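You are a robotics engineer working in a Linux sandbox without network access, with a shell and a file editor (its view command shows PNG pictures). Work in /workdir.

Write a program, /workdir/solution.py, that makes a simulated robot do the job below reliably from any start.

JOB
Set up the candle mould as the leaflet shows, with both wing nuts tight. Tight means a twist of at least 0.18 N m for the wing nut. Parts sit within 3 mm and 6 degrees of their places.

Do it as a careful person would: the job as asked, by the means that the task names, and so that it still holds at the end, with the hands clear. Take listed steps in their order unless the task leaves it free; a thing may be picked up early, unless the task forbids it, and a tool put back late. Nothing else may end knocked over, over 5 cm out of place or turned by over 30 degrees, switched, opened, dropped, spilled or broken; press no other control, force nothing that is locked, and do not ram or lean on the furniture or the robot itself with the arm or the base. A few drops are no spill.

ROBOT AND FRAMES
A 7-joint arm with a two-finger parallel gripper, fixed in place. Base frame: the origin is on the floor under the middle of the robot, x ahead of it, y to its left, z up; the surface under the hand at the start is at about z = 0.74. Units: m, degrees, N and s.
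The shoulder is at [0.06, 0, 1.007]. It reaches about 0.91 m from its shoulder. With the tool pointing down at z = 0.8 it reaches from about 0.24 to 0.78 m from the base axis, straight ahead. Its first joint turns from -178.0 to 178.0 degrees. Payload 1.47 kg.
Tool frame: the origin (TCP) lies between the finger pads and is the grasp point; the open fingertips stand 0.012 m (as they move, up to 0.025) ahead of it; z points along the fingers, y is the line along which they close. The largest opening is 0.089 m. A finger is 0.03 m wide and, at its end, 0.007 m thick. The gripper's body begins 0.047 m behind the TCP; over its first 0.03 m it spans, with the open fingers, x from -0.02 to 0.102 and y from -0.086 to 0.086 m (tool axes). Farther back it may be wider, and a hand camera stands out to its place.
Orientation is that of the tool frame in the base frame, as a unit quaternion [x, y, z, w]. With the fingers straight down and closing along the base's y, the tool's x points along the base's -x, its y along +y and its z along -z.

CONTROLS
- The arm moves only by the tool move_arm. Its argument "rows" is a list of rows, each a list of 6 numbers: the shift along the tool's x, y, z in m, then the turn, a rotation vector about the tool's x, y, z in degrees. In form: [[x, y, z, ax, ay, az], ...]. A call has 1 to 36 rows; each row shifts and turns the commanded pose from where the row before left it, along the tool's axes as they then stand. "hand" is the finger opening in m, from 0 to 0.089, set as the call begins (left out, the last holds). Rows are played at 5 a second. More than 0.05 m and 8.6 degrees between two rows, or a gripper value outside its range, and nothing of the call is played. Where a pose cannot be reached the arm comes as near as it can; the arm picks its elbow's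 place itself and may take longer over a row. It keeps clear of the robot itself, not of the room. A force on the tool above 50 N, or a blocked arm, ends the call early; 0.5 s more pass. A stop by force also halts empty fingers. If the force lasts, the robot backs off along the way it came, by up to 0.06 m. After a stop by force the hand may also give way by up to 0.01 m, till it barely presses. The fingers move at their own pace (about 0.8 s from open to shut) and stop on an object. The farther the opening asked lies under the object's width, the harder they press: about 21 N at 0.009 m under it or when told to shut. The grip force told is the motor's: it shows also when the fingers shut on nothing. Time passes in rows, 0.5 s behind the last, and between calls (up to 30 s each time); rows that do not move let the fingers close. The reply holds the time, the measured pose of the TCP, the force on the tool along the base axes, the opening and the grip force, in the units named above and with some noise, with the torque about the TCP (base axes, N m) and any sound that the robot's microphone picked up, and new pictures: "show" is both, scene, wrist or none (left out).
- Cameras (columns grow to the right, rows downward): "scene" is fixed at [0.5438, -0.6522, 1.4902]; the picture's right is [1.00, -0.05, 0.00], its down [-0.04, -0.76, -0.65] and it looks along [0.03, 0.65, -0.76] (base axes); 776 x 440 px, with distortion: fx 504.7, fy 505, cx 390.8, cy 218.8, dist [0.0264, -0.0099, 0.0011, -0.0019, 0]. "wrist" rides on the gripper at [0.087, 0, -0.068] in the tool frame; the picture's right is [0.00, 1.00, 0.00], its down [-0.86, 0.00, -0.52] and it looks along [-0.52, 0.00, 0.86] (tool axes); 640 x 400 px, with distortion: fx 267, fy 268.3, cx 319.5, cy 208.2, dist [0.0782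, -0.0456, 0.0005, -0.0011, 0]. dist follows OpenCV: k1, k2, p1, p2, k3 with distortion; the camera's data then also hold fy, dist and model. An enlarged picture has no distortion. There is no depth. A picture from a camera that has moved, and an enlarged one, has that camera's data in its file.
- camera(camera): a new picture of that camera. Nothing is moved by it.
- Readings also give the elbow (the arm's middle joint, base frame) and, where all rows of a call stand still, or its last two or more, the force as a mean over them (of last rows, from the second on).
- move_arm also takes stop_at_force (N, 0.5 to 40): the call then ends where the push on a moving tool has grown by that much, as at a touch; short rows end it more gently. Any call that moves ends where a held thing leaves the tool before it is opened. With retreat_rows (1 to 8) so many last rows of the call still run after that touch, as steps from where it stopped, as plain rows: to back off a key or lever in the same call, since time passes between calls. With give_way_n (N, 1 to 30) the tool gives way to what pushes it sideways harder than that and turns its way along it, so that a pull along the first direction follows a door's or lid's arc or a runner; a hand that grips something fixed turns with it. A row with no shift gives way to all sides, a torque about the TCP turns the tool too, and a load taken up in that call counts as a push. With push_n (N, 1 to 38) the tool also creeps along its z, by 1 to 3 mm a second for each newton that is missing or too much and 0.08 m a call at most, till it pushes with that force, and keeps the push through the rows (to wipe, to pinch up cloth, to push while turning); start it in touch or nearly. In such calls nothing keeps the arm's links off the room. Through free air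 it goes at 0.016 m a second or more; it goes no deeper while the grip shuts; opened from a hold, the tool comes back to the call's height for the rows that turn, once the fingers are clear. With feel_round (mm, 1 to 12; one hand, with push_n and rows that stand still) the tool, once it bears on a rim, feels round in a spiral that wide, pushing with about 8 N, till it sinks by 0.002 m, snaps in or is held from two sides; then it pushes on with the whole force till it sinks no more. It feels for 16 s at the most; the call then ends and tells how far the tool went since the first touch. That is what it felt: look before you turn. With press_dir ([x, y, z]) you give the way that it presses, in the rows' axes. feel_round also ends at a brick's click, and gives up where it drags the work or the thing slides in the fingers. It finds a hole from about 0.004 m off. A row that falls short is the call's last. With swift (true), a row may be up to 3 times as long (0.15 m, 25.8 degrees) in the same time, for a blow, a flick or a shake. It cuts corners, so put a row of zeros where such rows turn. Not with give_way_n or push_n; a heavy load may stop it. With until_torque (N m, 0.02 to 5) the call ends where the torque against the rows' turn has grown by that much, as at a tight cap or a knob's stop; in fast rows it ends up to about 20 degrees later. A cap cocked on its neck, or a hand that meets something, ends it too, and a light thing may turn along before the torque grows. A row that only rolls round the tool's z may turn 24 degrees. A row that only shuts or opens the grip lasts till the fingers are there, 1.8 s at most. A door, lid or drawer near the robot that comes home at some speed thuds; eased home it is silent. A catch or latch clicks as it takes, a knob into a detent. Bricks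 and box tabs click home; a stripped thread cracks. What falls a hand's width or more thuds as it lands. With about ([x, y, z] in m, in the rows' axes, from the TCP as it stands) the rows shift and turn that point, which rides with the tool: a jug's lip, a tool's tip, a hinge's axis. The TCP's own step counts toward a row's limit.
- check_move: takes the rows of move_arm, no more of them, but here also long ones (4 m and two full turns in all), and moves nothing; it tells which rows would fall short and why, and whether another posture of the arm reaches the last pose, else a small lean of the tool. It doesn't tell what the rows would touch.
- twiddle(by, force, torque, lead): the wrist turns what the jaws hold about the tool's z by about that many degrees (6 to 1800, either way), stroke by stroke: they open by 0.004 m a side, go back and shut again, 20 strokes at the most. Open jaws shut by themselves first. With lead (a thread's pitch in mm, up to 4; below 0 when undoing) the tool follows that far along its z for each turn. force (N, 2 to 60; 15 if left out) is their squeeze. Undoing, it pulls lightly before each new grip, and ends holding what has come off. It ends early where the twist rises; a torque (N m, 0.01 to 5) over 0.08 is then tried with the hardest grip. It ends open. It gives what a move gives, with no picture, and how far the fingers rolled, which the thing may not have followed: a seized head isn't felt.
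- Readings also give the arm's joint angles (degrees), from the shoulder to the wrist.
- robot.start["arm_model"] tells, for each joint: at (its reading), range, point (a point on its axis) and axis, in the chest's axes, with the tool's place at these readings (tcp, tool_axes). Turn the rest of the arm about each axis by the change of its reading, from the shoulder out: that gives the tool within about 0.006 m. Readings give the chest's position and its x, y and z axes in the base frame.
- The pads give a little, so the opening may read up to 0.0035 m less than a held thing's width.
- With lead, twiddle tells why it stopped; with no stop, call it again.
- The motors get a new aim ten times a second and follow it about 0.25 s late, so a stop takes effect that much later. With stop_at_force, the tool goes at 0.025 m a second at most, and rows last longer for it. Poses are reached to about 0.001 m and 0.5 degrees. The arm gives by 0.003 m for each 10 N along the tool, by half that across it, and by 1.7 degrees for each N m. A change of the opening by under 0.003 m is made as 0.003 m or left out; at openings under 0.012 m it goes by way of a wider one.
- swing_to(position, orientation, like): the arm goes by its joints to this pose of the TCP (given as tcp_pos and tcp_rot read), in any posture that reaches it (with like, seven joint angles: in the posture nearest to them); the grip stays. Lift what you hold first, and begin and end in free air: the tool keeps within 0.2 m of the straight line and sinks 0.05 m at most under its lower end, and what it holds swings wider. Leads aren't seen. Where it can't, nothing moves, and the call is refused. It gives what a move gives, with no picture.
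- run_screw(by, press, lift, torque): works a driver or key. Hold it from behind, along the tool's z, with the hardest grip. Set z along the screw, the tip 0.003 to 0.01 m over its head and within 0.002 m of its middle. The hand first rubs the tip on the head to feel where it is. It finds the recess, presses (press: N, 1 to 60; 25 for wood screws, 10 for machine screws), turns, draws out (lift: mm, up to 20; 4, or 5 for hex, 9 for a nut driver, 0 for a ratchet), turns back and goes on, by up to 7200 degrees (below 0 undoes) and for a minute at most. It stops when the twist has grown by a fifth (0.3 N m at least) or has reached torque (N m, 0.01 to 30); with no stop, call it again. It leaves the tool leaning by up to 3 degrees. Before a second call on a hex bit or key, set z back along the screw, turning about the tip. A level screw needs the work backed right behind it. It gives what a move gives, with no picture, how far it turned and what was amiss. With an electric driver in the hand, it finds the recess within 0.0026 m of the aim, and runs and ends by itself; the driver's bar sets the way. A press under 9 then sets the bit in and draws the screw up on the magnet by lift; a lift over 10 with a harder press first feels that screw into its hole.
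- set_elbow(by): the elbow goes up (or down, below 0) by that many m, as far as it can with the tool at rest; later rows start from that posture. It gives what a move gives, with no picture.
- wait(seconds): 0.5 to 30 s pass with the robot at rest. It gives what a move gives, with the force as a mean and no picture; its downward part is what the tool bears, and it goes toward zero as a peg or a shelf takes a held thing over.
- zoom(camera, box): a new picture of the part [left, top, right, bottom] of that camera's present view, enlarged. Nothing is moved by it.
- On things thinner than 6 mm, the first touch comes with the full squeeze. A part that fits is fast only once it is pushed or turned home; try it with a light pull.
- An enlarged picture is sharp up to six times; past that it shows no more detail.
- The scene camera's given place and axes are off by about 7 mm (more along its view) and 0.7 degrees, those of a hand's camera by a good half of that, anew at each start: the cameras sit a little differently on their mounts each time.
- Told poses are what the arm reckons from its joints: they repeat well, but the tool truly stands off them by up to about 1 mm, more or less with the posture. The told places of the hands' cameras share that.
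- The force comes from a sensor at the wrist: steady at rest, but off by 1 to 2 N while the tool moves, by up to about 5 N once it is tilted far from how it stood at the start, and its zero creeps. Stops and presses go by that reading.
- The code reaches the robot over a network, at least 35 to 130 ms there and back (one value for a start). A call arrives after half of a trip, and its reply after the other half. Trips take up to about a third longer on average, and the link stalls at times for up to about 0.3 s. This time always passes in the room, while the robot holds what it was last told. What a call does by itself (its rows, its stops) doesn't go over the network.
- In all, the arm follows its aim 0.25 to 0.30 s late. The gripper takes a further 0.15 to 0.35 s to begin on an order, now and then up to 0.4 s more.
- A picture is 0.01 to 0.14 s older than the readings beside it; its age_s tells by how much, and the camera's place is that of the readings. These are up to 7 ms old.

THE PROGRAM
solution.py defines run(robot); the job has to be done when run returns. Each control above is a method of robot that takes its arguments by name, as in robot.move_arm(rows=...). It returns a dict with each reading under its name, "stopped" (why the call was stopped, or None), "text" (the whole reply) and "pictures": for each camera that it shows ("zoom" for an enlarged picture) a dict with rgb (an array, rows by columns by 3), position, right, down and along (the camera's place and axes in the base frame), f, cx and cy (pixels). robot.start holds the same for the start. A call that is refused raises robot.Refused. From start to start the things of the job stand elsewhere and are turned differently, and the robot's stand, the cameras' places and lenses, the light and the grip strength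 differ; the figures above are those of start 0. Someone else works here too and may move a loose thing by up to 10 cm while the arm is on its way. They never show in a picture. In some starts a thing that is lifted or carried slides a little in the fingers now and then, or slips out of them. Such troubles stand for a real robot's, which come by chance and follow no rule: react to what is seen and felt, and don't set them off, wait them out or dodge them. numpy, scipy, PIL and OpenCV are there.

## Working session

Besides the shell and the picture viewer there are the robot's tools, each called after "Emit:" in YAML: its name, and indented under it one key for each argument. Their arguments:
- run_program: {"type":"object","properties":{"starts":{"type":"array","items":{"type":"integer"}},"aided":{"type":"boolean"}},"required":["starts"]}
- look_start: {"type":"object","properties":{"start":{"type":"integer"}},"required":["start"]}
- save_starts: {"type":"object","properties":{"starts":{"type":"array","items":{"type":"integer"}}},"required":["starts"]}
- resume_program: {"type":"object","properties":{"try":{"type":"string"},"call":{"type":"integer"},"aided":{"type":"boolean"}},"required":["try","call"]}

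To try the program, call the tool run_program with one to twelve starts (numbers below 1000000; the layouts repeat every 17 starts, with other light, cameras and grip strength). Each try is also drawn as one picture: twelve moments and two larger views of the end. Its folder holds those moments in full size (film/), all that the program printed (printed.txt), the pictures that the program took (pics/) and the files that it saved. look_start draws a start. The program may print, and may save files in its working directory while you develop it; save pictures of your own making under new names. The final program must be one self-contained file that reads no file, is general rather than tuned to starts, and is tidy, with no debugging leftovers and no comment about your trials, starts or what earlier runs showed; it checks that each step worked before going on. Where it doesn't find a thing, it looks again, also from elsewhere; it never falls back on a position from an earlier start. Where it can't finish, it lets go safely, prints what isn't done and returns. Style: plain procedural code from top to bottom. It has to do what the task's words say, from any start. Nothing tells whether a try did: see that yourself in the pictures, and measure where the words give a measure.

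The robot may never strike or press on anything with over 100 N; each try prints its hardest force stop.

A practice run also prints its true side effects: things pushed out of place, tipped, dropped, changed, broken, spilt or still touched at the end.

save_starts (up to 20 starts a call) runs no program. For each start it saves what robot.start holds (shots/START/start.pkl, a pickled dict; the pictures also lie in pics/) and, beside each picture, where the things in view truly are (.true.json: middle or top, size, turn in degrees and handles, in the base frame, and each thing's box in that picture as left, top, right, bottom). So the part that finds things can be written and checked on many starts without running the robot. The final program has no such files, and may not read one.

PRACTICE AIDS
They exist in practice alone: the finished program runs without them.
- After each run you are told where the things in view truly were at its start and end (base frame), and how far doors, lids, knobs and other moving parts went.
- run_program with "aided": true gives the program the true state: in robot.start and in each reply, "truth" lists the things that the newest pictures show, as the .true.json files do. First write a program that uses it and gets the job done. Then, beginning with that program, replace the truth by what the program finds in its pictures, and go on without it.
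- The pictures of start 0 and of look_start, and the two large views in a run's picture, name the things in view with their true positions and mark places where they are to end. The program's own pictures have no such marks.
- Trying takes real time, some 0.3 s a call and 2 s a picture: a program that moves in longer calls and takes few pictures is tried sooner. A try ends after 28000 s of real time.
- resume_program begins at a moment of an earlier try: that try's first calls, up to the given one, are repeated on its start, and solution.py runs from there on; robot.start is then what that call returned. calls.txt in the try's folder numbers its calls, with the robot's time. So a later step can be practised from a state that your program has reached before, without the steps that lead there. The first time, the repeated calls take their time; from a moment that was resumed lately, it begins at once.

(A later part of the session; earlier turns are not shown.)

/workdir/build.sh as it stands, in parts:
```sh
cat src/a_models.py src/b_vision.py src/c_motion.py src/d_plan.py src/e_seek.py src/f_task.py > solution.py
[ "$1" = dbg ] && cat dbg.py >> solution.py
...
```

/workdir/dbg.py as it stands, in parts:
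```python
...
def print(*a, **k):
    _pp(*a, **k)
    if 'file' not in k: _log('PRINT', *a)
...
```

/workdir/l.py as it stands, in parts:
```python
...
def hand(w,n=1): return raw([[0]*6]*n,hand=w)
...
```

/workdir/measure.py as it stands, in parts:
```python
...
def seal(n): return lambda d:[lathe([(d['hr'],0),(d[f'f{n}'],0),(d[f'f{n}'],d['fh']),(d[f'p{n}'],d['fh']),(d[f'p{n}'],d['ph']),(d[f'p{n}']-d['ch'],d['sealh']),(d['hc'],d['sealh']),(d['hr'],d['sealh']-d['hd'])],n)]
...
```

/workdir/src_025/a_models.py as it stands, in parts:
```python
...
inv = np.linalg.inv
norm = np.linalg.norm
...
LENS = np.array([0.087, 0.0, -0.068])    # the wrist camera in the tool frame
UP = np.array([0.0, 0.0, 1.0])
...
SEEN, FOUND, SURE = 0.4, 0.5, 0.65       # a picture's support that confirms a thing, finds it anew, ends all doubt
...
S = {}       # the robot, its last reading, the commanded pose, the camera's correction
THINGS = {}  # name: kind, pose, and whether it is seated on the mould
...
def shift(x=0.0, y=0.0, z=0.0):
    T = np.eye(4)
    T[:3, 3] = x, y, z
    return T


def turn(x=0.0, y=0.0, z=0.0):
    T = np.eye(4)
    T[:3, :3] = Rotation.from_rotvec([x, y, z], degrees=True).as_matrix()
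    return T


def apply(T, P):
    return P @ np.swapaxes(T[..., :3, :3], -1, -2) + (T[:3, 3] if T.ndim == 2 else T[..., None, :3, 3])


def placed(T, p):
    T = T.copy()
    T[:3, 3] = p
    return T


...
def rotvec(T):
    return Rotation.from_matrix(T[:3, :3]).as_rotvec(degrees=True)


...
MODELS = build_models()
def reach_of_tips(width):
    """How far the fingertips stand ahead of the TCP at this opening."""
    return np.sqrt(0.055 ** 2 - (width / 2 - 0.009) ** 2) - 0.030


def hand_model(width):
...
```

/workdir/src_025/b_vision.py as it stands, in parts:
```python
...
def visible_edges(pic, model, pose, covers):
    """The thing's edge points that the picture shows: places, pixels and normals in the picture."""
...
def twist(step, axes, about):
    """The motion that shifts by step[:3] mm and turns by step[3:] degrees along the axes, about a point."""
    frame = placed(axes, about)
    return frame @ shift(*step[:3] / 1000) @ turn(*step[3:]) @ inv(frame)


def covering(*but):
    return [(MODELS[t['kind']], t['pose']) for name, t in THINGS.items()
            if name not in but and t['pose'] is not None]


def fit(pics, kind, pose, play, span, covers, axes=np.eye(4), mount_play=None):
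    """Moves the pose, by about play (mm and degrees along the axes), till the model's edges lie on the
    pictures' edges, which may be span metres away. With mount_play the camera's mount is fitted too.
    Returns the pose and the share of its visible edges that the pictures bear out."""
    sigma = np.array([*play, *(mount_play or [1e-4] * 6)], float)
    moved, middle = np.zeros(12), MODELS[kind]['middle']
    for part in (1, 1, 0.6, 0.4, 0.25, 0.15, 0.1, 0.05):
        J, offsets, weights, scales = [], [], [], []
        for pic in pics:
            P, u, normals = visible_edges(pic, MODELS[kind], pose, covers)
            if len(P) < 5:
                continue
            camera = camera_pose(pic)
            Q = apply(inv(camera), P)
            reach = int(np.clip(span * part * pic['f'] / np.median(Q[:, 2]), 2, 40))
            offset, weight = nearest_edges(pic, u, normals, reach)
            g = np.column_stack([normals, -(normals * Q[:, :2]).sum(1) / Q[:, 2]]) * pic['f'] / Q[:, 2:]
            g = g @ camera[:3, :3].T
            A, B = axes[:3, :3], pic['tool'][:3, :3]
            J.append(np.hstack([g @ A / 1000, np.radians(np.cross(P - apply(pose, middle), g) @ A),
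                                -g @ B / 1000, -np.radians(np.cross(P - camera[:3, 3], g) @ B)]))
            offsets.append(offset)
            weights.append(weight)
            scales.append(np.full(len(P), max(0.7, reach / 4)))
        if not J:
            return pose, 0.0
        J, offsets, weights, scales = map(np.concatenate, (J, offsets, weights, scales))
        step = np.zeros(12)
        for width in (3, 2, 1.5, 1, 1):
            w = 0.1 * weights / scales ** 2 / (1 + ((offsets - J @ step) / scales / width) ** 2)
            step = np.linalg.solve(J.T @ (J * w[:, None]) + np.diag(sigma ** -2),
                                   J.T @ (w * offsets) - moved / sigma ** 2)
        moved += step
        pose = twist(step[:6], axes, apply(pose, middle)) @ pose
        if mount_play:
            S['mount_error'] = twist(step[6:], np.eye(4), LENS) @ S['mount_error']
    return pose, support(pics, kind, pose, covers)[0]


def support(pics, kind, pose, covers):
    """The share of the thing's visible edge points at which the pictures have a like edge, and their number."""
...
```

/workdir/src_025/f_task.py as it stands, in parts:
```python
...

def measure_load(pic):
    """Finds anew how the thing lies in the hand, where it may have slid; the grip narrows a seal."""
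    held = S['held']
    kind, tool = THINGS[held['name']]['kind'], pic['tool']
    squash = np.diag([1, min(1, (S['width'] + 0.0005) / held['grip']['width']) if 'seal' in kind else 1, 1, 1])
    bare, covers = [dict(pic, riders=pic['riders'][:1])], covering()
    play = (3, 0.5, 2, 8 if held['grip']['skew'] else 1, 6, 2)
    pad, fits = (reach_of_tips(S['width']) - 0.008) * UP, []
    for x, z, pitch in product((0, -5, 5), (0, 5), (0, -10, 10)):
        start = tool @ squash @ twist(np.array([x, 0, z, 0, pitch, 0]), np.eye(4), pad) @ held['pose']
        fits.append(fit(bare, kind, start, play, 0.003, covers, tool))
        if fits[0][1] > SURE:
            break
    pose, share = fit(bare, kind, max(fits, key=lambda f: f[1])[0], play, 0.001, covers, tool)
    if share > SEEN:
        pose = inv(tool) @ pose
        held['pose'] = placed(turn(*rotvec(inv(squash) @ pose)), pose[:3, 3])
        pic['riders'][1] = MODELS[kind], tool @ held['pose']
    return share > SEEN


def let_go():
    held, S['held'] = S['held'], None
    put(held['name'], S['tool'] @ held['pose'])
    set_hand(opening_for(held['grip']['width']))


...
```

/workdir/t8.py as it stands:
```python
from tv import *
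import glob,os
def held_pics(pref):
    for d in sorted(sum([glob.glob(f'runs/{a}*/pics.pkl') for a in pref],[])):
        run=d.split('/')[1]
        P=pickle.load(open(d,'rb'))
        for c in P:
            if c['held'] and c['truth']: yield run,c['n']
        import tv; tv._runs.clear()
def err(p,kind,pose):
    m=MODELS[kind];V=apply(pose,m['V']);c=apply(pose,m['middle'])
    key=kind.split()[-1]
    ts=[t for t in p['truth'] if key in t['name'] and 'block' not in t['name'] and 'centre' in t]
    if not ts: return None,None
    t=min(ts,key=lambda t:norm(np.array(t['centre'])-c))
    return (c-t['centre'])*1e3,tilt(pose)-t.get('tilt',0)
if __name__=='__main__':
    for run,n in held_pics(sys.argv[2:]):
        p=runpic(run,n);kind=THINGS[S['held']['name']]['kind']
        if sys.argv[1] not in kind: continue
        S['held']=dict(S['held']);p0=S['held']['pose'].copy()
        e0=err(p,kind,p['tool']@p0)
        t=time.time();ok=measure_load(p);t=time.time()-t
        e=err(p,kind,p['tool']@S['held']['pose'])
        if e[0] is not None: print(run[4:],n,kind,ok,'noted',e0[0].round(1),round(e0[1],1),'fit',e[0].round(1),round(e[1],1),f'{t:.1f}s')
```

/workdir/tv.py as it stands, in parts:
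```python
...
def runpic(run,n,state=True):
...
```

```bash
cd /workdir && python - <<'E'
import re
s=open('src/e_seek.py').read()
a=s.index('def measure_load'); b=s.index('def let_go')
new='''def measure_load(pic):
    """Finds anew how the thing lies in the hand, where it may have slid or swung; the grip narrows a seal."""
    held = S['held']
    kind, tool, width = THINGS[held['name']]['kind'], pic['tool'], held['grip']['width']
    squash = np.diag([1, min(1, (S['width'] + 0.0005) / width) if 'seal' in kind else 1, 1, 1])
    bare, covers = [dict(pic, riders=[(hand_model(min(S['width'], width - 0.001)), tool)])], covering()
    play = (2, 0.5, 3, 8 if held['grip']['skew'] else 1, 4, 2)
    pad, fits = (reach_of_tips(S['width']) - 0.008) * UP, []
    for drop, (x, pitch) in product(range(0, 30 if MODELS[kind]['radius'] > 0.045 else 9, 4),
                                    ((0, 0), (5, 0), (-5, 0), (0, 10), (0, -10))):
        slide = np.array([x - drop * tool[2, 0], 0, -drop * tool[2, 2], 0, pitch, 0])
        pose, share = fit(bare, kind, tool @ squash @ twist(slide, np.eye(4), pad) @ held['pose'], play, 0.003, covers, tool)
        fits.append((share - (drop / 2 + abs(x) + abs(pitch)) / 500, pose))
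    pose, share = fit(bare, kind, max(fits, key=lambda f: f[0])[1], play, 0.001, covers, tool)
    if share > SEEN:
        pose = inv(tool) @ pose
        held['pose'] = placed(turn(*rotvec(inv(squash) @ pose)), pose[:3, 3])
        pic['riders'][1] = MODELS[kind], tool @ held['pose']
    return share > SEEN


'''
open('src/e_seek.py','w').write(s[:a]+new+s[b:])
E
cat > t9.py <<'E'
from t8 import *
rng=np.random.default_rng(0)
bad=0;n_=0
for run,n in held_pics(sys.argv[3:]):
    p=runpic(run,n);kind=THINGS[S['held']['name']]['kind']
    if sys.argv[1] not in kind: continue
    S['held']=dict(S['held']);p0=S['held']['pose'].copy()
    e0=err(p,kind,p['tool']@p0)
    if e0[0] is None: continue
    amp=float(sys.argv[2])
    if amp:
        if abs(e0[0]).max()>2.5: continue
        d=rng.uniform(0,amp)/1000; S['held']['pose']=inv(p['tool'])@shift(z=d)@p['tool']@twist(np.array([rng.normal()*1,0,0,0,rng.normal()*3,0]),np.eye(4),0.015*UP)@p0
    t=time.time();ok=measure_load(p);t=time.time()-t
    e=err(p,kind,p['tool']@S['held']['pose']);n_+=1
    if abs(e0[0]).max()>2.5 or abs(e[0]).max()>1.7 or (abs(e[1])>1.8 and 'nut' not in kind) or not ok: bad+=1;print(run[4:],n,kind,ok,'noted',e0[0].round(1),round(e0[1],1),'fit',e[0].round(1),round(e[1],1),f'{t:.1f}s',round(d*1e3) if amp else '')
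print(bad,n_)
E
(python t9.py pin 0 026_start133 026_start134 026_start135 > /tmp/a.txt &  python t9.py pin 22 026_start130 026_start131 023_start128 > /tmp/b.txt; wait); cat /tmp/a.txt /tmp/b.txt
```

```text
start133 45 pin True noted [ 0.6 -0.7 13.6] 0.3 fit [-0.7  1.1  8.1] 8.5 0.5s 
start133 46 pin True noted [-0.5  0.5  8.2] -7.7 fit [-1.2  1.7  8.1] -5.6 0.1s 
start133 47 pin True noted [0.3 0.3 7.4] -11.7 fit [-0.3  1.3  8. ] -10.8 0.1s 
start133 48 pin True noted [ 0.1 -0.2  8. ] -12.8 fit [-0.9  1.   7.6] -9.5 0.1s 
start133 49 pin True noted [-0.  -1.2  6.7] -13.8 fit [-1.2  0.8  3.1] -4.7 0.7s 
start133 50 pin True noted [-0.3  1.4  2.5] -4.7 fit [-0.2  1.   2.7] -4.3 0.1s 
start134 58 pin True noted [ 0.5 -1.2 16.4] -0.7 fit [ 0.4 -1.  11.1] 6.8 0.7s 
start134 59 pin True noted [ 0.7 -3.2 10.6] -7.3 fit [ 0.5 -3.2  9.5] -6.1 0.1s 
start134 60 pin True noted [ 1.  -3.9  9. ] -8.7 fit [ 0.  -1.8  8.8] -5.3 0.1s 
start134 61 pin True noted [ 0.8 -3.8  8.1] -8.1 fit [ 0.3 -1.6  8. ] -5.7 0.1s 
start134 62 pin True noted [ 0.9 -3.5  7.2] -9.7 fit [ 0.5 -2.1  1.9] 0.5 0.7s 
start134 65 pin True noted [ 0.1 -1.8  4.7] -0.7 fit [ 0.2 -1.2  3.2] -0.6 0.1s 
start134 66 pin True noted [ 0.4 -1.5  3.1] -1.5 fit [ 0.2 -1.   2.4] -1.8 0.1s 
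start135 39 pin True noted [-0.2  0.7 20.6] 0.6 fit [-0.5  0.3 18.7] 14.6 0.6s 
start135 40 pin True noted [ 1.3 -3.2 18.1] -13.8 fit [ 0.3 -1.2 13. ] -13.2 0.5s 
15 31
start128 33 pin True noted [-0.2 -0.4 -0.1] 0.3 fit [-0.  -0.2  6. ] 5.0 0.5s 14
start128 38 pin True noted [ 0.2 -0.1 -0.2] 0.1 fit [-0.5 -2.2  6.7] 9.3 0.6s 13
start128 39 pin True noted [-0.6 -0.2 -0.8] 0.3 fit [ 0.4  1.4 12.5] 8.4 0.6s 21
start128 43 pin True noted [-0.2 -0.2 -0.9] 0.5 fit [-0.3 -1.4 10.7] 8.5 0.6s 19
start128 44 pin True noted [-0.7 -1.  -0.7] 0.2 fit [-1.1 -0.1  2. ] 2.7 0.1s 4
start130 33 pin True noted [-0.2  0.6  0.1] 0.6 fit [-0.5  1.2  5.7] 3.8 0.1s 7
start130 34 pin True noted [-0.3  0.3  0.1] 0.2 fit [-0.5  0.   2.6] 2.4 0.1s 3
start130 38 pin True noted [-0.1 -0.5 -0. ] 0.2 fit [-0.8 -0.1  6.7] 7.1 0.5s 14
start130 39 pin True noted [-0.5  0.5 -0.3] 0.1 fit [ 2.2  0.3 13.3] 7.9 0.5s 22
start130 43 pin True noted [-0.2  1.   0.4] -0.6 fit [-0.2  0.1  7.6] 3.6 0.6s 15
start130 44 pin True noted [-0.3  0.2  0.8] -0.4 fit [-0.2  0.9  8.1] 5.8 0.6s 16
start130 56 pin True noted [0.4 0.  1.9] 0.2 fit [ 0.3 -0.   8.8] 5.8 0.1s 11
start130 57 pin True noted [-0.3 -0.5  1.4] 0.5 fit [-0.4 -0.8  5.7] 3.6 0.1s 8
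start131 34 pin True noted [-0.7  1.1 -0.4] 0.3 fit [1.5 4.7 5.9] 2.4 0.6s 13
start131 35 pin True noted [0.2 0.4 0.4] 0.4 fit [ 1.6  2.4 14.2] 5.6 0.6s 20
start131 39 pin True noted [-0.6  1.3  0.4] 0.5 fit [0.1 0.9 2.1] 0.0 0.1s 2
start131 40 pin True noted [-0.8  0.5 -0.4] 0.6 fit [-1.1  0.2  3.2] 2.8 0.1s 5
start131 44 pin True noted [-0.8  1.3  0.1] -0.5 fit [-1.5  0.8  5.1] 1.3 0.1s 7
start131 45 pin True noted [-0.7  0.8  1.2] 0.5 fit [-2.4  2.8  6.8] 5.8 0.6s 18
start131 58 pin True noted [-1.1  0.8  1.4] 0.5 fit [-0.2  1.4  7.5] 3.8 0.1s 9
20 21Traceback (most recent call last):
  File "<stdin>", line 3, in <module>
ValueError: substring not found
```

```bash
cd /workdir && cat > ed.py <<'E'
import glob
def rep(old,new):
    hits=[f for f in glob.glob('src/*.py') if old in open(f).read()]
    assert len(hits)==1 and open(hits[0]).read().count(old)==1,(hits,old)
    s=open(hits[0]).read();open(hits[0],'w').write(s.replace(old,new))
def fn(name,new):
    f=[f for f in glob.glob('src/*.py') if f'\ndef {name}(' in open(f).read()];assert len(f)==1,name
    s=open(f[0]).read();a=s.index(f'\ndef {name}(')+1
    b=s.find('\n\n\n',a); b=len(s)-1 if b<0 else b
    open(f[0],'w').write(s[:a]+new.strip('\n')+s[b:])
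E
python - <<'E'
from ed import *
fn('measure_load','''def measure_load(pic):
    """Finds anew how the thing lies in the hand, where it may have slid or swung; the grip narrows a seal."""
    held = S['held']
    kind, tool, width = THINGS[held['name']]['kind'], pic['tool'], held['grip']['width']
    squash = np.diag([1, min(1, (S['width'] + 0.0005) / width) if 'seal' in kind else 1, 1, 1])
    bare, covers = [dict(pic, riders=[(hand_model(min(S['width'], width - 0.001)), tool)])], covering()
    play = (2, 0.5, 3, 8 if held['grip']['skew'] else 1, 4, 2)
    pad, fits = (reach_of_tips(S['width']) - 0.008) * UP, []
    for drop, (x, pitch) in product(range(0, 30 if MODELS[kind]['radius'] > 0.045 else 9, 4),
                                    ((0, 0), (5, 0), (-5, 0), (0, 10), (0, -10))):
        slide = np.array([x - drop * tool[2, 0], 0, -drop * tool[2, 2], 0, pitch, 0])
        pose, share = fit(bare, kind, tool @ squash @ twist(slide, np.eye(4), pad) @ held['pose'], play, 0.003, covers, tool)
        fits.append((share - (drop / 2 + abs(x) + abs(pitch)) / 500, pose))
    pose, share = fit(bare, kind, max(fits, key=lambda f: f[0])[1], play, 0.001, covers, tool)
    if share > SEEN:
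        pose = inv(tool) @ pose
        held['pose'] = placed(turn(*rotvec(inv(squash) @ pose)), pose[:3, 3])
        pic['riders'][1] = MODELS[kind], tool @ held['pose']
    return share > SEEN''')
E
export OMP_NUM_THREADS=1 OPENBLAS_NUM_THREADS=1
(python t9.py pin 0 026_start133 026_start134 026_start135 > /tmp/a.txt &  python t9.py pin 22 026_start130 026_start131 023_start128 > /tmp/b.txt; wait); cat /tmp/a.txt /tmp/b.txt
```

```text
start133 45 pin True noted [ 0.6 -0.7 13.6] 0.3 fit [-1.   1.6 -1.7] 1.5 1.3s 
start133 46 pin True noted [-0.5  0.5  8.2] -7.7 fit [-1.3  1.7  1.4] -3.4 1.2s 
start133 47 pin True noted [0.3 0.3 7.4] -11.7 fit [-1.7  3.2 -2.8] -2.6 1.2s 
start133 48 pin True noted [ 0.1 -0.2  8. ] -12.8 fit [-1.8  2.5  1.9] -5.8 1.2s 
start133 49 pin True noted [-0.  -1.2  6.7] -13.8 fit [-2.4  3.  -3.7] -1.6 1.1s 
start133 50 pin True noted [-0.3  1.4  2.5] -4.7 fit [ 0.1  0.6 -1.2] -0.6 1.2s 
start133 59 pin True noted [-0.4  0.2 -0.2] 0.2 fit [-0.3 -0.2 -2.1] 1.7 1.0s 
start133 60 pin True noted [-0.   0.8 -0.4] 0.2 fit [ 0.2  0.1 -2.1] 3.2 1.1s 
start133 73 pin True noted [ 0.1 -0.3  0.9] -0.9 fit [-1.2  1.8 -2.5] 0.3 1.0s 
start134 32 pin True noted [-0.3 -0.3 -0.3] 0.4 fit [ 0.2 -0.7 -4.4] 4.3 0.9s 
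start134 37 pin True noted [-0.8 -1.   0.4] 0.3 fit [-2.3 -0.7 -1.8] 0.8 0.9s 
start134 58 pin True noted [ 0.5 -1.2 16.4] -0.7 fit [ 0.5 -0.3  0.5] -0.4 1.3s 
start134 59 pin True noted [ 0.7 -3.2 10.6] -7.3 fit [-0.  -0.7 -5.6] 5.5 1.2s 
start134 60 pin True noted [ 1.  -3.9  9. ] -8.7 fit [-0.2 -0.6  1.3] 0.5 1.3s 
start134 61 pin True noted [ 0.8 -3.8  8.1] -8.1 fit [ 0.2 -0.7  0.1] 0.4 1.4s 
start134 62 pin True noted [ 0.9 -3.5  7.2] -9.7 fit [-0.  -0.1 -0.6] -0.3 1.2s 
start134 65 pin True noted [ 0.1 -1.8  4.7] -0.7 fit [-0.3  0.3 -0.9] -0.2 1.2s 
start134 66 pin True noted [ 0.4 -1.5  3.1] -1.5 fit [ 0.2 -1.9  0.7] 0.9 1.4s 
start135 39 pin True noted [-0.2  0.7 20.6] 0.6 fit [-0.8  0.7 -4.6] 2.6 1.0s 
start135 40 pin True noted [ 1.3 -3.2 18.1] -13.8 fit [-1.2  1.4 -1.4] -0.8 1.1s 
20 31
start128 33 pin True noted [-0.2 -0.4 -0.1] 0.3 fit [-2.  -0.4 -2.8] 1.0 1.0s 14
start128 43 pin True noted [-0.2 -0.2 -0.9] 0.5 fit [-0.3 -0.6 -1.9] 0.8 1.0s 19
start130 34 pin True noted [-0.3  0.3  0.1] 0.2 fit [0.4 1.5 1.9] 0.9 1.0s 3
start130 38 pin True noted [-0.1 -0.5 -0. ] 0.2 fit [-0.4 -0.1 -4.9] 3.6 0.8s 14
start130 57 pin True noted [-0.3 -0.5  1.4] 0.5 fit [-0.2 -0.6  1.9] 0.8 1.4s 8
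start131 35 pin True noted [0.2 0.4 0.4] 0.4 fit [-0.5  0.3  4.9] 3.1 1.1s 20
start131 45 pin True noted [-0.7  0.8  1.2] 0.5 fit [-0.4  0.4  3. ] 0.8 1.2s 18
start131 58 pin True noted [-1.1  0.8  1.4] 0.5 fit [-0.3  1.1  6.2] 3.1 1.1s 9
8 21
```

```bash
cd /workdir && cat > t10.py <<'E'
from t8 import *
ims=[]
for a in sys.argv[1:]:
    run,n=a.split(':');p=runpic(run,int(n));S['held']=dict(S['held']);kind=THINGS[S['held']['name']]['kind']
    p0=p['tool']@S['held']['pose'];measure_load(p);p1=p['tool']@S['held']['pose']
    im=cv2.resize(p['rgb'][:,:,::-1],None,fx=4,fy=4,interpolation=cv2.INTER_CUBIC);im=(255*(im/255.)**0.6).astype(np.uint8)
    b=dict(p,riders=[(hand_model(min(S['width'],S['held']['grip']['width']-0.001)),p['tool'])])
    for pose,col in ((p0,(0,0,255)),(p1,(0,255,255))):
        u=visible_edges(b,MODELS[kind],pose,[])[1]
        for q in u: cv2.circle(im,tuple(int(round(v)) for v in q*4+1.5),2,col,-1)
        print(a,support([b],kind,pose,[]),S['width'],p['f'])
    c=int(u[:,0].mean()*4);ims.append(im[:1580,max(0,c-200):max(0,c-200)+400])
cv2.imwrite('/tmp/m.png',np.hstack(ims))
E
python t10.py 026_start134:32 026_start130:38 026_start133:60 026_start131:35
```

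```text
026_start134:32 (np.float64(0.8086077329021643), 119) 0.005 495.8
026_start134:32 (np.float64(0.8328189650227905), 114) 0.005 495.8
026_start130:38 (np.float64(0.8461712687298469), 120) 0.0048 484.6
026_start130:38 (np.float64(0.859829085886653), 138) 0.0048 484.6
026_start133:60 (np.float64(0.8678437727301022), 140) 0.0049 562.8
026_start133:60 (np.float64(0.8406115599944856), 139) 0.0049 562.8
026_start131:35 (np.float64(0.6958515758721819), 139) 0.0048 568.7
026_start131:35 (np.float64(0.8242254920334043), 145) 0.0048 568.7
```

View /tmp/m.png

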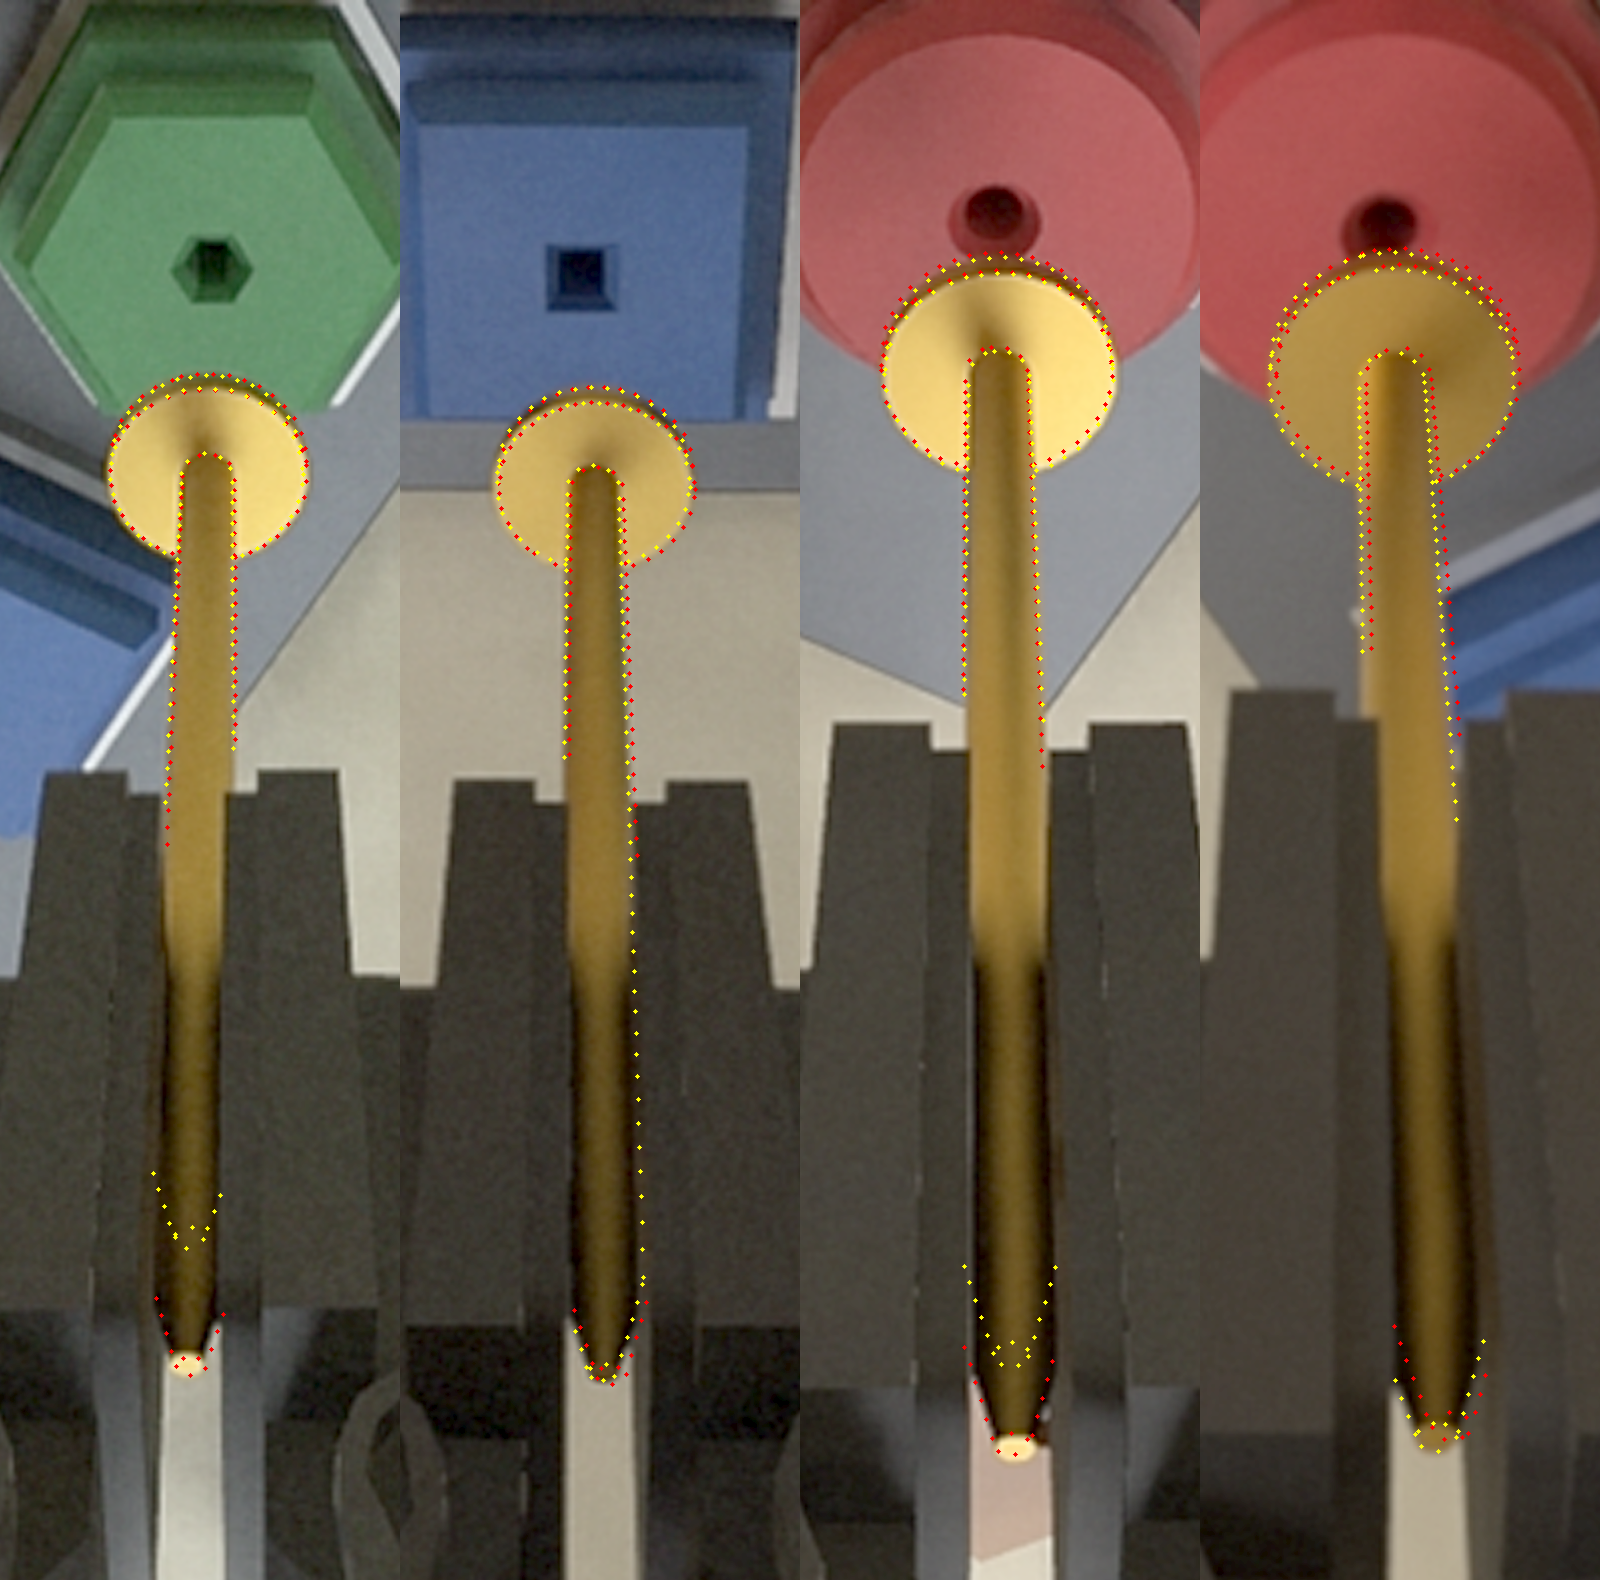

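```bash
cd /workdir && python - <<'E'
from ed import *
rep('''def fit(pics, kind, pose, play, span, covers, axes=np.eye(4), mount_play=None):
    """Moves the pose, by about play (mm and degrees along the axes), till the model's edges lie on the
    pictures' edges, which may be span metres away. With mount_play the camera's mount is fitted too.
    Returns the pose and the share of its visible edges that the pictures bear out."""
    sigma = np.array([*play, *(mount_play or [1e-4] * 6)], float)
    moved, middle = np.zeros(12), MODELS[kind]['middle']
    for part in (1, 1, 0.6, 0.4, 0.25, 0.15, 0.1, 0.05):
        J, offsets, weights, scales = [], [], [], []
''','''def fit(pics, kind, pose, play, span, covers, frame=None, mount_play=None):
    """Moves the pose, by about play (mm and degrees, in the frame or about the thing's middle), till the model's
    edges lie on the pictures' edges, which may be span metres away. With mount_play the camera's mount is fitted too.
    Returns the pose and the share of its visible edges that the pictures bear out."""
    sigma, moved = np.array([*play, *(mount_play or [1e-4] * 6)], float), np.zeros(12)
    for part in (1, 1, 0.6, 0.4, 0.25, 0.15, 0.1, 0.05):
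        J, offsets, weights, scales = [], [], [], []
        axes = shift(*apply(pose, MODELS[kind]['middle'])) if frame is None else frame
''')
rep("np.cross(P - apply(pose, middle), g)","np.cross(P - axes[:3, 3], g)")
rep("pose = twist(step[:6], axes, apply(pose, middle)) @ pose","pose = twist(step[:6], axes) @ pose")
rep("twist(step[6:], np.eye(4), LENS)","twist(step[6:], shift(*LENS))")
fn('twist','''def twist(step, frame):
    """The motion that shifts by step[:3] mm and turns by step[3:] degrees in the frame."""
    return frame @ shift(*step[:3] / 1000) @ turn(*step[3:]) @ inv(frame)''')
fn('measure_load','''def measure_load(pic):
    """Finds anew how the thing lies in the hand. It may have slid downward between the pads or, less likely,
    have swung there; the grip squashes a seal."""
    held = S['held']
    kind, tool, width = THINGS[held['name']]['kind'], pic['tool'], held['grip']['width']
    narrow = min(1, (S['width'] + 0.0005) / width) if 'seal' in kind else 1
    squash = np.diag([narrow ** -BULGE, narrow, 1, 1])
    bare, covers = [dict(pic, riders=[(hand_model(min(S['width'], width - 0.001)), tool)])], covering()
    pads = tool @ shift(z=reach_of_tips(S['width']) - 0.008) @ turn(y=np.degrees(np.arctan2(-tool[2, 0], -tool[2, 2])))
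    play, fits = (PX, 0.5, 4, 8 if held['grip']['skew'] else 1, PP, 2), []
    for drop, (aside, swing) in product(range(0, 30 if MODELS[kind]['radius'] > 0.045 else 9, 4),
                                        ((0, 0), (4, 0), (-4, 0), (0, 6), (0, -6), (0, 12), (0, -12))):
        start = twist(np.array([aside, 0, drop, 0, swing, 0]), pads) @ tool @ squash @ held['pose']
        pose, share = fit(bare, kind, start, play, 0.003, covers, pads)
        moved = inv(pads) @ pose @ inv(tool @ squash @ held['pose']) @ pads
        fits.append((share - min(0.2, (drop / 10 + abs(aside) + norm(rotvec(moved))) * PW), pose))
    pose, share = fit(bare, kind, max(fits, key=lambda f: f[0])[1], play, 0.001, covers, pads)
    if share > SEEN:
        pose = inv(tool) @ pose
        held['pose'] = placed(turn(*rotvec(inv(squash) @ pose)), pose[:3, 3])
        pic['riders'][1] = MODELS[kind], tool @ held['pose']
    return share > SEEN''')
E
cat > t9.py <<'E'
from t8 import *
import tv
rng=np.random.default_rng(0)
tv.__dict__.update(eval('dict(%s)'%sys.argv[3]))
bad=0;E=[]
for run,n in held_pics(sys.argv[4:]):
    p=runpic(run,n);kind=THINGS[S['held']['name']]['kind']
    if sys.argv[1] not in kind: continue
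    S['held']=dict(S['held']);p0=S['held']['pose'].copy()
    e0=err(p,kind,p['tool']@p0)
    if e0[0] is None or (abs(e0[1])>4 and kind=='pin'): continue
    amp=float(sys.argv[2])
    if amp:
        if abs(e0[0]).max()>2.5: continue
        d=rng.uniform(0,amp)/1000; S['held']['pose']=inv(p['tool'])@shift(z=d)@p['tool']@p0
    t=time.time();ok=measure_load(p);t=time.time()-t
    e=err(p,kind,p['tool']@S['held']['pose']);E.append([*(e[0]@p['tool'][:3,:3]),e[1]])
    if abs(e0[0]).max()>2.5 or abs(e[0]).max()>1.7 or (abs(e[1])>1.8 and 'nut' not in kind) or not ok: bad+=1;print(run[4:],n,kind,ok,'noted',e0[0].round(1),round(e0[1],1),'fit',e[0].round(1),round(e[1],1),f'{t:.1f}s',round(d*1e3) if amp else '')
print(bad,len(E),'mean',np.mean(E,0).round(2),'sd',np.std(E,0).round(2))
E
export OMP_NUM_THREADS=1 OPENBLAS_NUM_THREADS=1; O="BULGE=1,PX=0.7,PP=1.5,PW=0.015"
(python t9.py pin 0 $O 026_start133 026_start134 026_start135 > /tmp/a.txt; python t9.py seal 0 $O 026_start131 026_start134 023_start12[7-9] >> /tmp/a.txt) &  python t9.py pin 22 $O 026_start130 026_start131 023_start128 026_start136 > /tmp/b.txt; wait; cat /tmp/a.txt /tmp/b.txt
```

```text
start133 45 pin True noted [ 0.6 -0.7 13.6] 0.3 fit [ 0.3 -0.6  1.5] 0.0 1.5s 
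start134 58 pin True noted [ 0.5 -1.2 16.4] -0.7 fit [ 0.6 -1.1  1.6] -0.4 1.7s 
start134 65 pin True noted [ 0.1 -1.8  4.7] -0.7 fit [-0.  -1.   0.6] 0.5 1.7s 
start134 66 pin True noted [ 0.4 -1.5  3.1] -1.5 fit [-0.1 -1.   0.4] -0.1 1.7s 
start135 39 pin True noted [-0.2  0.7 20.6] 0.6 fit [-0.6  0.5 -0.1] 0.2 1.3s 
5 21 mean [ 0.01  0.18 -0.26  0.15] sd [0.67 0.33 0.62 0.46]
start127 18 round seal True noted [0.3 0.4 1.1] 0.1 fit [ 0.5 -0.2 -0. ] 3.2 0.7s 
start127 19 round seal True noted [-0.1 -0.2 -0.3] -0.8 fit [ 0.4 -0.3 -0.5] 2.6 0.9s 
start127 26 six-sided seal True noted [ 0.7 -0.3  1.1] -1.9 fit [ 0.8 -3.3 -2.8] 3.6 0.7s 
start127 27 six-sided seal True noted [ 0.6 -2.  -1.6] 0.3 fit [ 0.6 -1.9 -1.8] 4.6 0.7s 
start128 19 square seal True noted [-1.9 -0.7 -1.5] -0.6 fit [-1.8 -0.1 -1.6] 0.0 0.9s 
start128 23 round seal True noted [0.3 0.  0.1] 0.4 fit [-0.2 -1.2 -1.3] 2.7 0.8s 
start128 24 round seal True noted [-0.6 -0.4 -0.6] -0.9 fit [-1.1 -0.9 -1.6] 2.2 0.9s 
start128 28 six-sided seal True noted [ 0.2 -0.4 -0.4] 0.0 fit [ 0.  -1.4 -1.8] 4.4 0.7s 
start128 29 six-sided seal True noted [-0.  -1.6 -0.6] -0.8 fit [ 0.1 -1.3 -1.4] 3.9 0.9s 
start129 24 round seal True noted [-0.3  0.  -0.4] 0.2 fit [-0.5 -0.2 -1.1] 2.8 0.9s 
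start129 28 six-sided seal True noted [ 0.5 -0.4  0.1] 0.4 fit [ 0.1 -1.8 -1.8] 3.6 0.7s 
start129 29 six-sided seal True noted [-0.5 -1.3 -1.8] -0.8 fit [ 0.1 -2.2 -2.4] 3.0 0.8s 
start131 18 square seal True noted [-1.   0.8  1.1] 0.2 fit [-2.4 -0.  -0.2] 1.1 1.0s 
start131 19 square seal True noted [-2.8  0.4 -0.4] -0.9 fit [-2.5  0.6 -0.4] 0.7 1.1s 
start131 23 round seal True noted [-0.8  0.3  0.6] 0.1 fit [-1.2 -0.9 -1.4] 2.6 0.9s 
start131 24 round seal True noted [-0.8 -0.4 -0.2] -0.8 fit [-1.  -1.4 -1. ] 2.0 1.0s 
start131 28 six-sided seal True noted [-0.2  1.4  0.6] 0.4 fit [ 0.2 -0.7 -0.5] 3.7 0.7s 
start131 29 six-sided seal True noted [ 0.2 -1.1 -0.4] 0.1 fit [ 0.1 -1.9 -1.4] 3.7 1.0s 
start134 23 round seal True noted [-0.6 -1.7  0.1] 0.0 fit [-0.8 -1.7 -1. ] 3.7 0.9s 
start134 24 round seal True noted [ 0.3 -0.3  0.3] -0.7 fit [ 0.1 -0.4  0.2] 3.5 1.1s 
start134 27 six-sided seal True noted [ 0.3 -0.6  0.1] 0.3 fit [ 0.2 -3.5 -2. ] 4.6 0.9s 
start134 28 six-sided seal True noted [-0.1 -2.8 -0.7] -0.6 fit [-0.1 -3.2 -2. ] 4.1 1.0s 
22 30 mean [-1.38  0.19  1.22  2.43] sd [0.77 0.4  0.85 1.43]
start131 40 pin True noted [-0.8  0.5 -0.4] 0.6 fit [-0.3  0.5  2.7] 1.4 1.5s 12
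start131 45 pin True noted [-0.7  0.8  1.2] 0.5 fit [-0.7  0.8  1.8] 0.6 1.3s 9
start131 58 pin True noted [-1.1  0.8  1.4] 0.5 fit [-0.5  0.8  1.8] 0.1 1.2s 1
start136 56 pin True noted [ 0.4 -0.7  2. ] 0.3 fit [ 0.5 -1.4  4. ] 1.3 1.3s 22
4 33 mean [ 0.06  0.   -0.5   0.26] sd [0.55 0.5  1.07 0.45]
```

```bash
cd /workdir && cat > t10.py <<'E'
from t8 import *
ims=[]
for a in sys.argv[1:]:
    run,n=a.split(':');p=runpic(run,int(n));S['held']=dict(S['held']);kind=THINGS[S['held']['name']]['kind']
    p0=p['tool']@S['held']['pose']
    im=cv2.resize(p['rgb'][:,:,::-1],None,fx=3,fy=3,interpolation=cv2.INTER_CUBIC);im=(255*(im/255.)**0.6).astype(np.uint8)
    b=dict(p,riders=[(hand_model(S['width']),p['tool'])])
    u=visible_edges(b,MODELS[kind],p0,[])[1]
    for q in u: cv2.circle(im,tuple(int(round(v)) for v in q*3+1),2,(0,255,255),-1)
    print(a,S['width'],err(p,kind,p0))
    c=(u.mean(0)*3).astype(int);x=max(0,c[0]-350);y=min(max(0,c[1]-350),im.shape[0]-700);ims.append(im[y:y+700,x:x+700])
cv2.imwrite('/tmp/m.png',np.hstack(ims))
E
python t10.py 026_start134:27 026_start131:18 026_start131:23
```

```text
026_start134:27 0.0399 (array([ 0.27 , -0.628,  0.098]), np.float64(0.2504604416276296))
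026_start131:18 0.044 (array([-0.965,  0.827,  1.088]), np.float64(0.15907893328156023))
026_start131:23 0.0424 (array([-0.821,  0.347,  0.622]), np.float64(0.07938425883578568))
```

View /tmp/m.png

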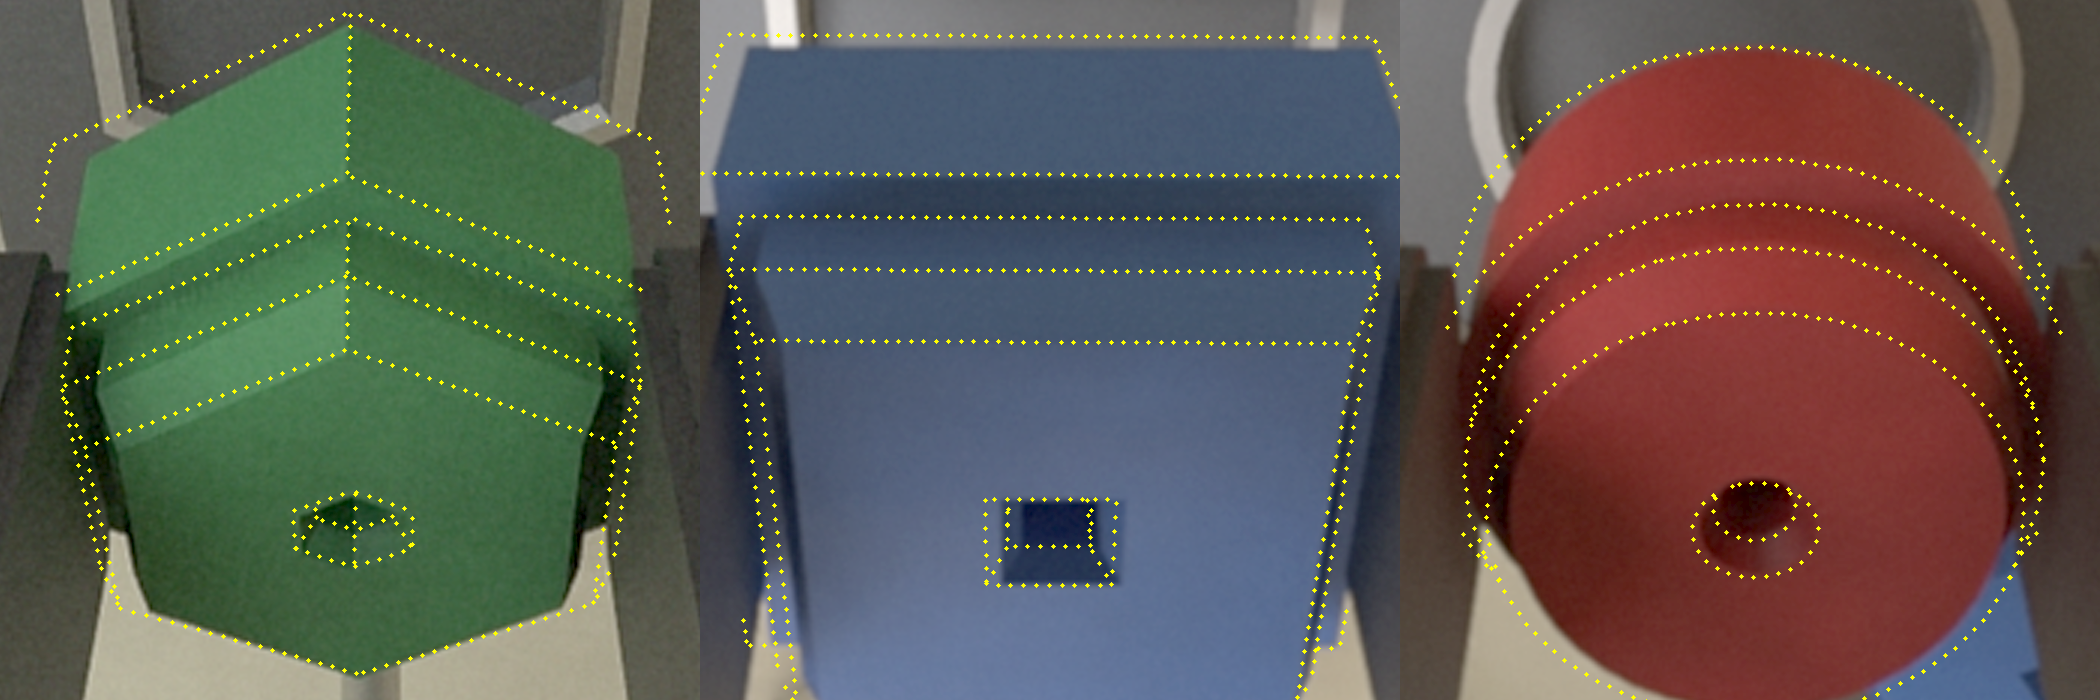

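```bash
cd /workdir && export OMP_NUM_THREADS=1 OPENBLAS_NUM_THREADS=1; O="BULGE=0,PX=0.7,PP=1.5,PW=0.015"
(python t9.py seal 0 $O 026_start13[1-5] 023_start12[7-9] > /tmp/a.txt;  python t9.py nut 0 $O 026 023 >> /tmp/a.txt; python t9.py bridge 5 $O 026 023 >> /tmp/a.txt) &  (python t9.py tube 15 $O 026 023 > /tmp/b.txt; python t9.py seal 6 $O 026_start13[067] >> /tmp/b.txt); wait; cat /tmp/a.txt /tmp/b.txt
```

```text
start127 27 six-sided seal True noted [ 0.6 -2.  -1.6] 0.3 fit [ 0.7 -1.9 -1.1] 0.4 0.9s 
start128 29 six-sided seal True noted [-0.  -1.6 -0.6] -0.8 fit [ 0.1 -1.7 -0.9] -0.8 0.8s 
start131 18 square seal True noted [-1.   0.8  1.1] 0.2 fit [-2.1 -0.   0.2] 0.5 1.1s 
start131 19 square seal True noted [-2.8  0.4 -0.4] -0.9 fit [-2.2  0.6 -0.1] -0.8 1.2s 
start134 27 six-sided seal True noted [ 0.3 -0.6  0.1] 0.3 fit [ 0.1 -2.  -0.4] 0.6 0.7s 
start134 28 six-sided seal True noted [-0.1 -2.8 -0.7] -0.6 fit [-0.2 -2.2 -0.6] -0.8 1.1s 
start135 19 square seal True noted [-1.9  0.2 -1.1] -0.9 fit [-1.8  0.1 -1.2] -0.8 1.3s 
start135 23 round seal True noted [-0.2 -0.2  3.1] 0.2 fit [ 0.3 -0.   0.5] 0.4 1.0s 
8 48 mean [-0.87  0.17  0.49 -0.06] sd [0.66 0.39 0.66 0.67]
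0 20 mean [-0.22  0.21  0.02 -0.24] sd [0.5  0.42 0.59 0.71]
0 8 mean [0.14 0.08 0.1  0.08] sd [0.41 0.32 0.26 0.48]
0 61 mean [-0.13  0.05  0.23  0.18] sd [0.53 0.38 0.44 0.38]
start130 27 six-sided seal True noted [ 0.3 -0.3 -0.1] 0.2 fit [ 0.1 -1.8 -0.9] 0.8 0.9s 5
start137 19 square seal True noted [-2.1  0.4 -1.8] -0.7 fit [-1.9  0.7 -1.4] -0.8 1.0s 0
2 19 mean [-1.02 -0.19  0.85 -0.17] sd [0.49 0.39 0.57 0.62]
```

```bash
cd /workdir && python - <<'E'
from ed import *
rep("(S['width'] + 0.0005) / width) if","(S['width'] + BULGE) / width) if")
rep("np.diag([narrow ** -BULGE, narrow, 1, 1])","np.diag([1, narrow, 1, 1])")
E
export OMP_NUM_THREADS=1 OPENBLAS_NUM_THREADS=1; O="PX=0.7,PP=1.5,PW=0.015"
python t9.py seal 0 BULGE=0,$O 026_start13[1-5] 023_start12[7-9] > /tmp/a.txt & python t9.py seal 0 BULGE=-0.0005,$O 026_start13[1-5] 023_start12[7-9] > /tmp/b.txt; wait; cat /tmp/a.txt /tmp/b.txt
```

```text
start131 19 square seal True noted [-2.8  0.4 -0.4] -0.9 fit [-1.3  0.7  0.6] -0.2 1.3s 
start134 28 six-sided seal True noted [-0.1 -2.8 -0.7] -0.6 fit [-0.1 -1.   0.1] -0.5 1.2s 
start135 23 round seal True noted [-0.2 -0.2  3.1] 0.2 fit [0.6 0.6 1.3] 0.3 1.1s 
3 48 mean [-0.05  0.17 -0.23  0.03] sd [0.69 0.39 0.67 0.43]
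start127 18 round seal True noted [0.3 0.4 1.1] 0.1 fit [-0.3  1.6  2. ] 0.8 1.0s 
start127 19 round seal True noted [-0.1 -0.2 -0.3] -0.8 fit [-0.6  1.6  1.7] 0.4 1.1s 
start131 19 square seal True noted [-2.8  0.4 -0.4] -0.9 fit [-2.1  0.9  0. ] -0.5 1.4s 
start132 18 round seal True noted [ 0.6 -0.3  0.5] 0.2 fit [1.3 1.  1.7] 0.9 0.9s 
start132 19 round seal True noted [ 0.1 -0.9  0.5] -0.8 fit [0.8 0.9 1.8] 0.5 1.1s 
start133 24 square seal True noted [0.5 0.5 0.6] 0.1 fit [1.9 0.2 1.2] 1.1 1.1s 
start133 36 round seal True noted [ 0.3 -0.7  0.3] -0.8 fit [1.2 1.2 1.9] 0.2 1.2s 
start134 19 square seal True noted [-0.1 -1.3 -0.7] 0.3 fit [ 1.7 -1.1  1.1] 1.1 1.2s 
start134 24 round seal True noted [ 0.3 -0.3  0.3] -0.7 fit [1.  0.9 2.2] 0.5 1.1s 
start134 28 six-sided seal True noted [-0.1 -2.8 -0.7] -0.6 fit [-0.1  0.1  0.8] -0.1 1.1s 
start135 23 round seal True noted [-0.2 -0.2  3.1] 0.2 fit [1.  1.2 2. ] 0.8 1.0s 
start135 24 round seal True noted [0.2 0.3 0.6] 0.2 fit [0.8 1.5 2.4] 1.2 1.3s 
12 48 mean [ 0.79  0.16 -0.96  0.46] sd [0.76 0.41 0.64 0.42]
```

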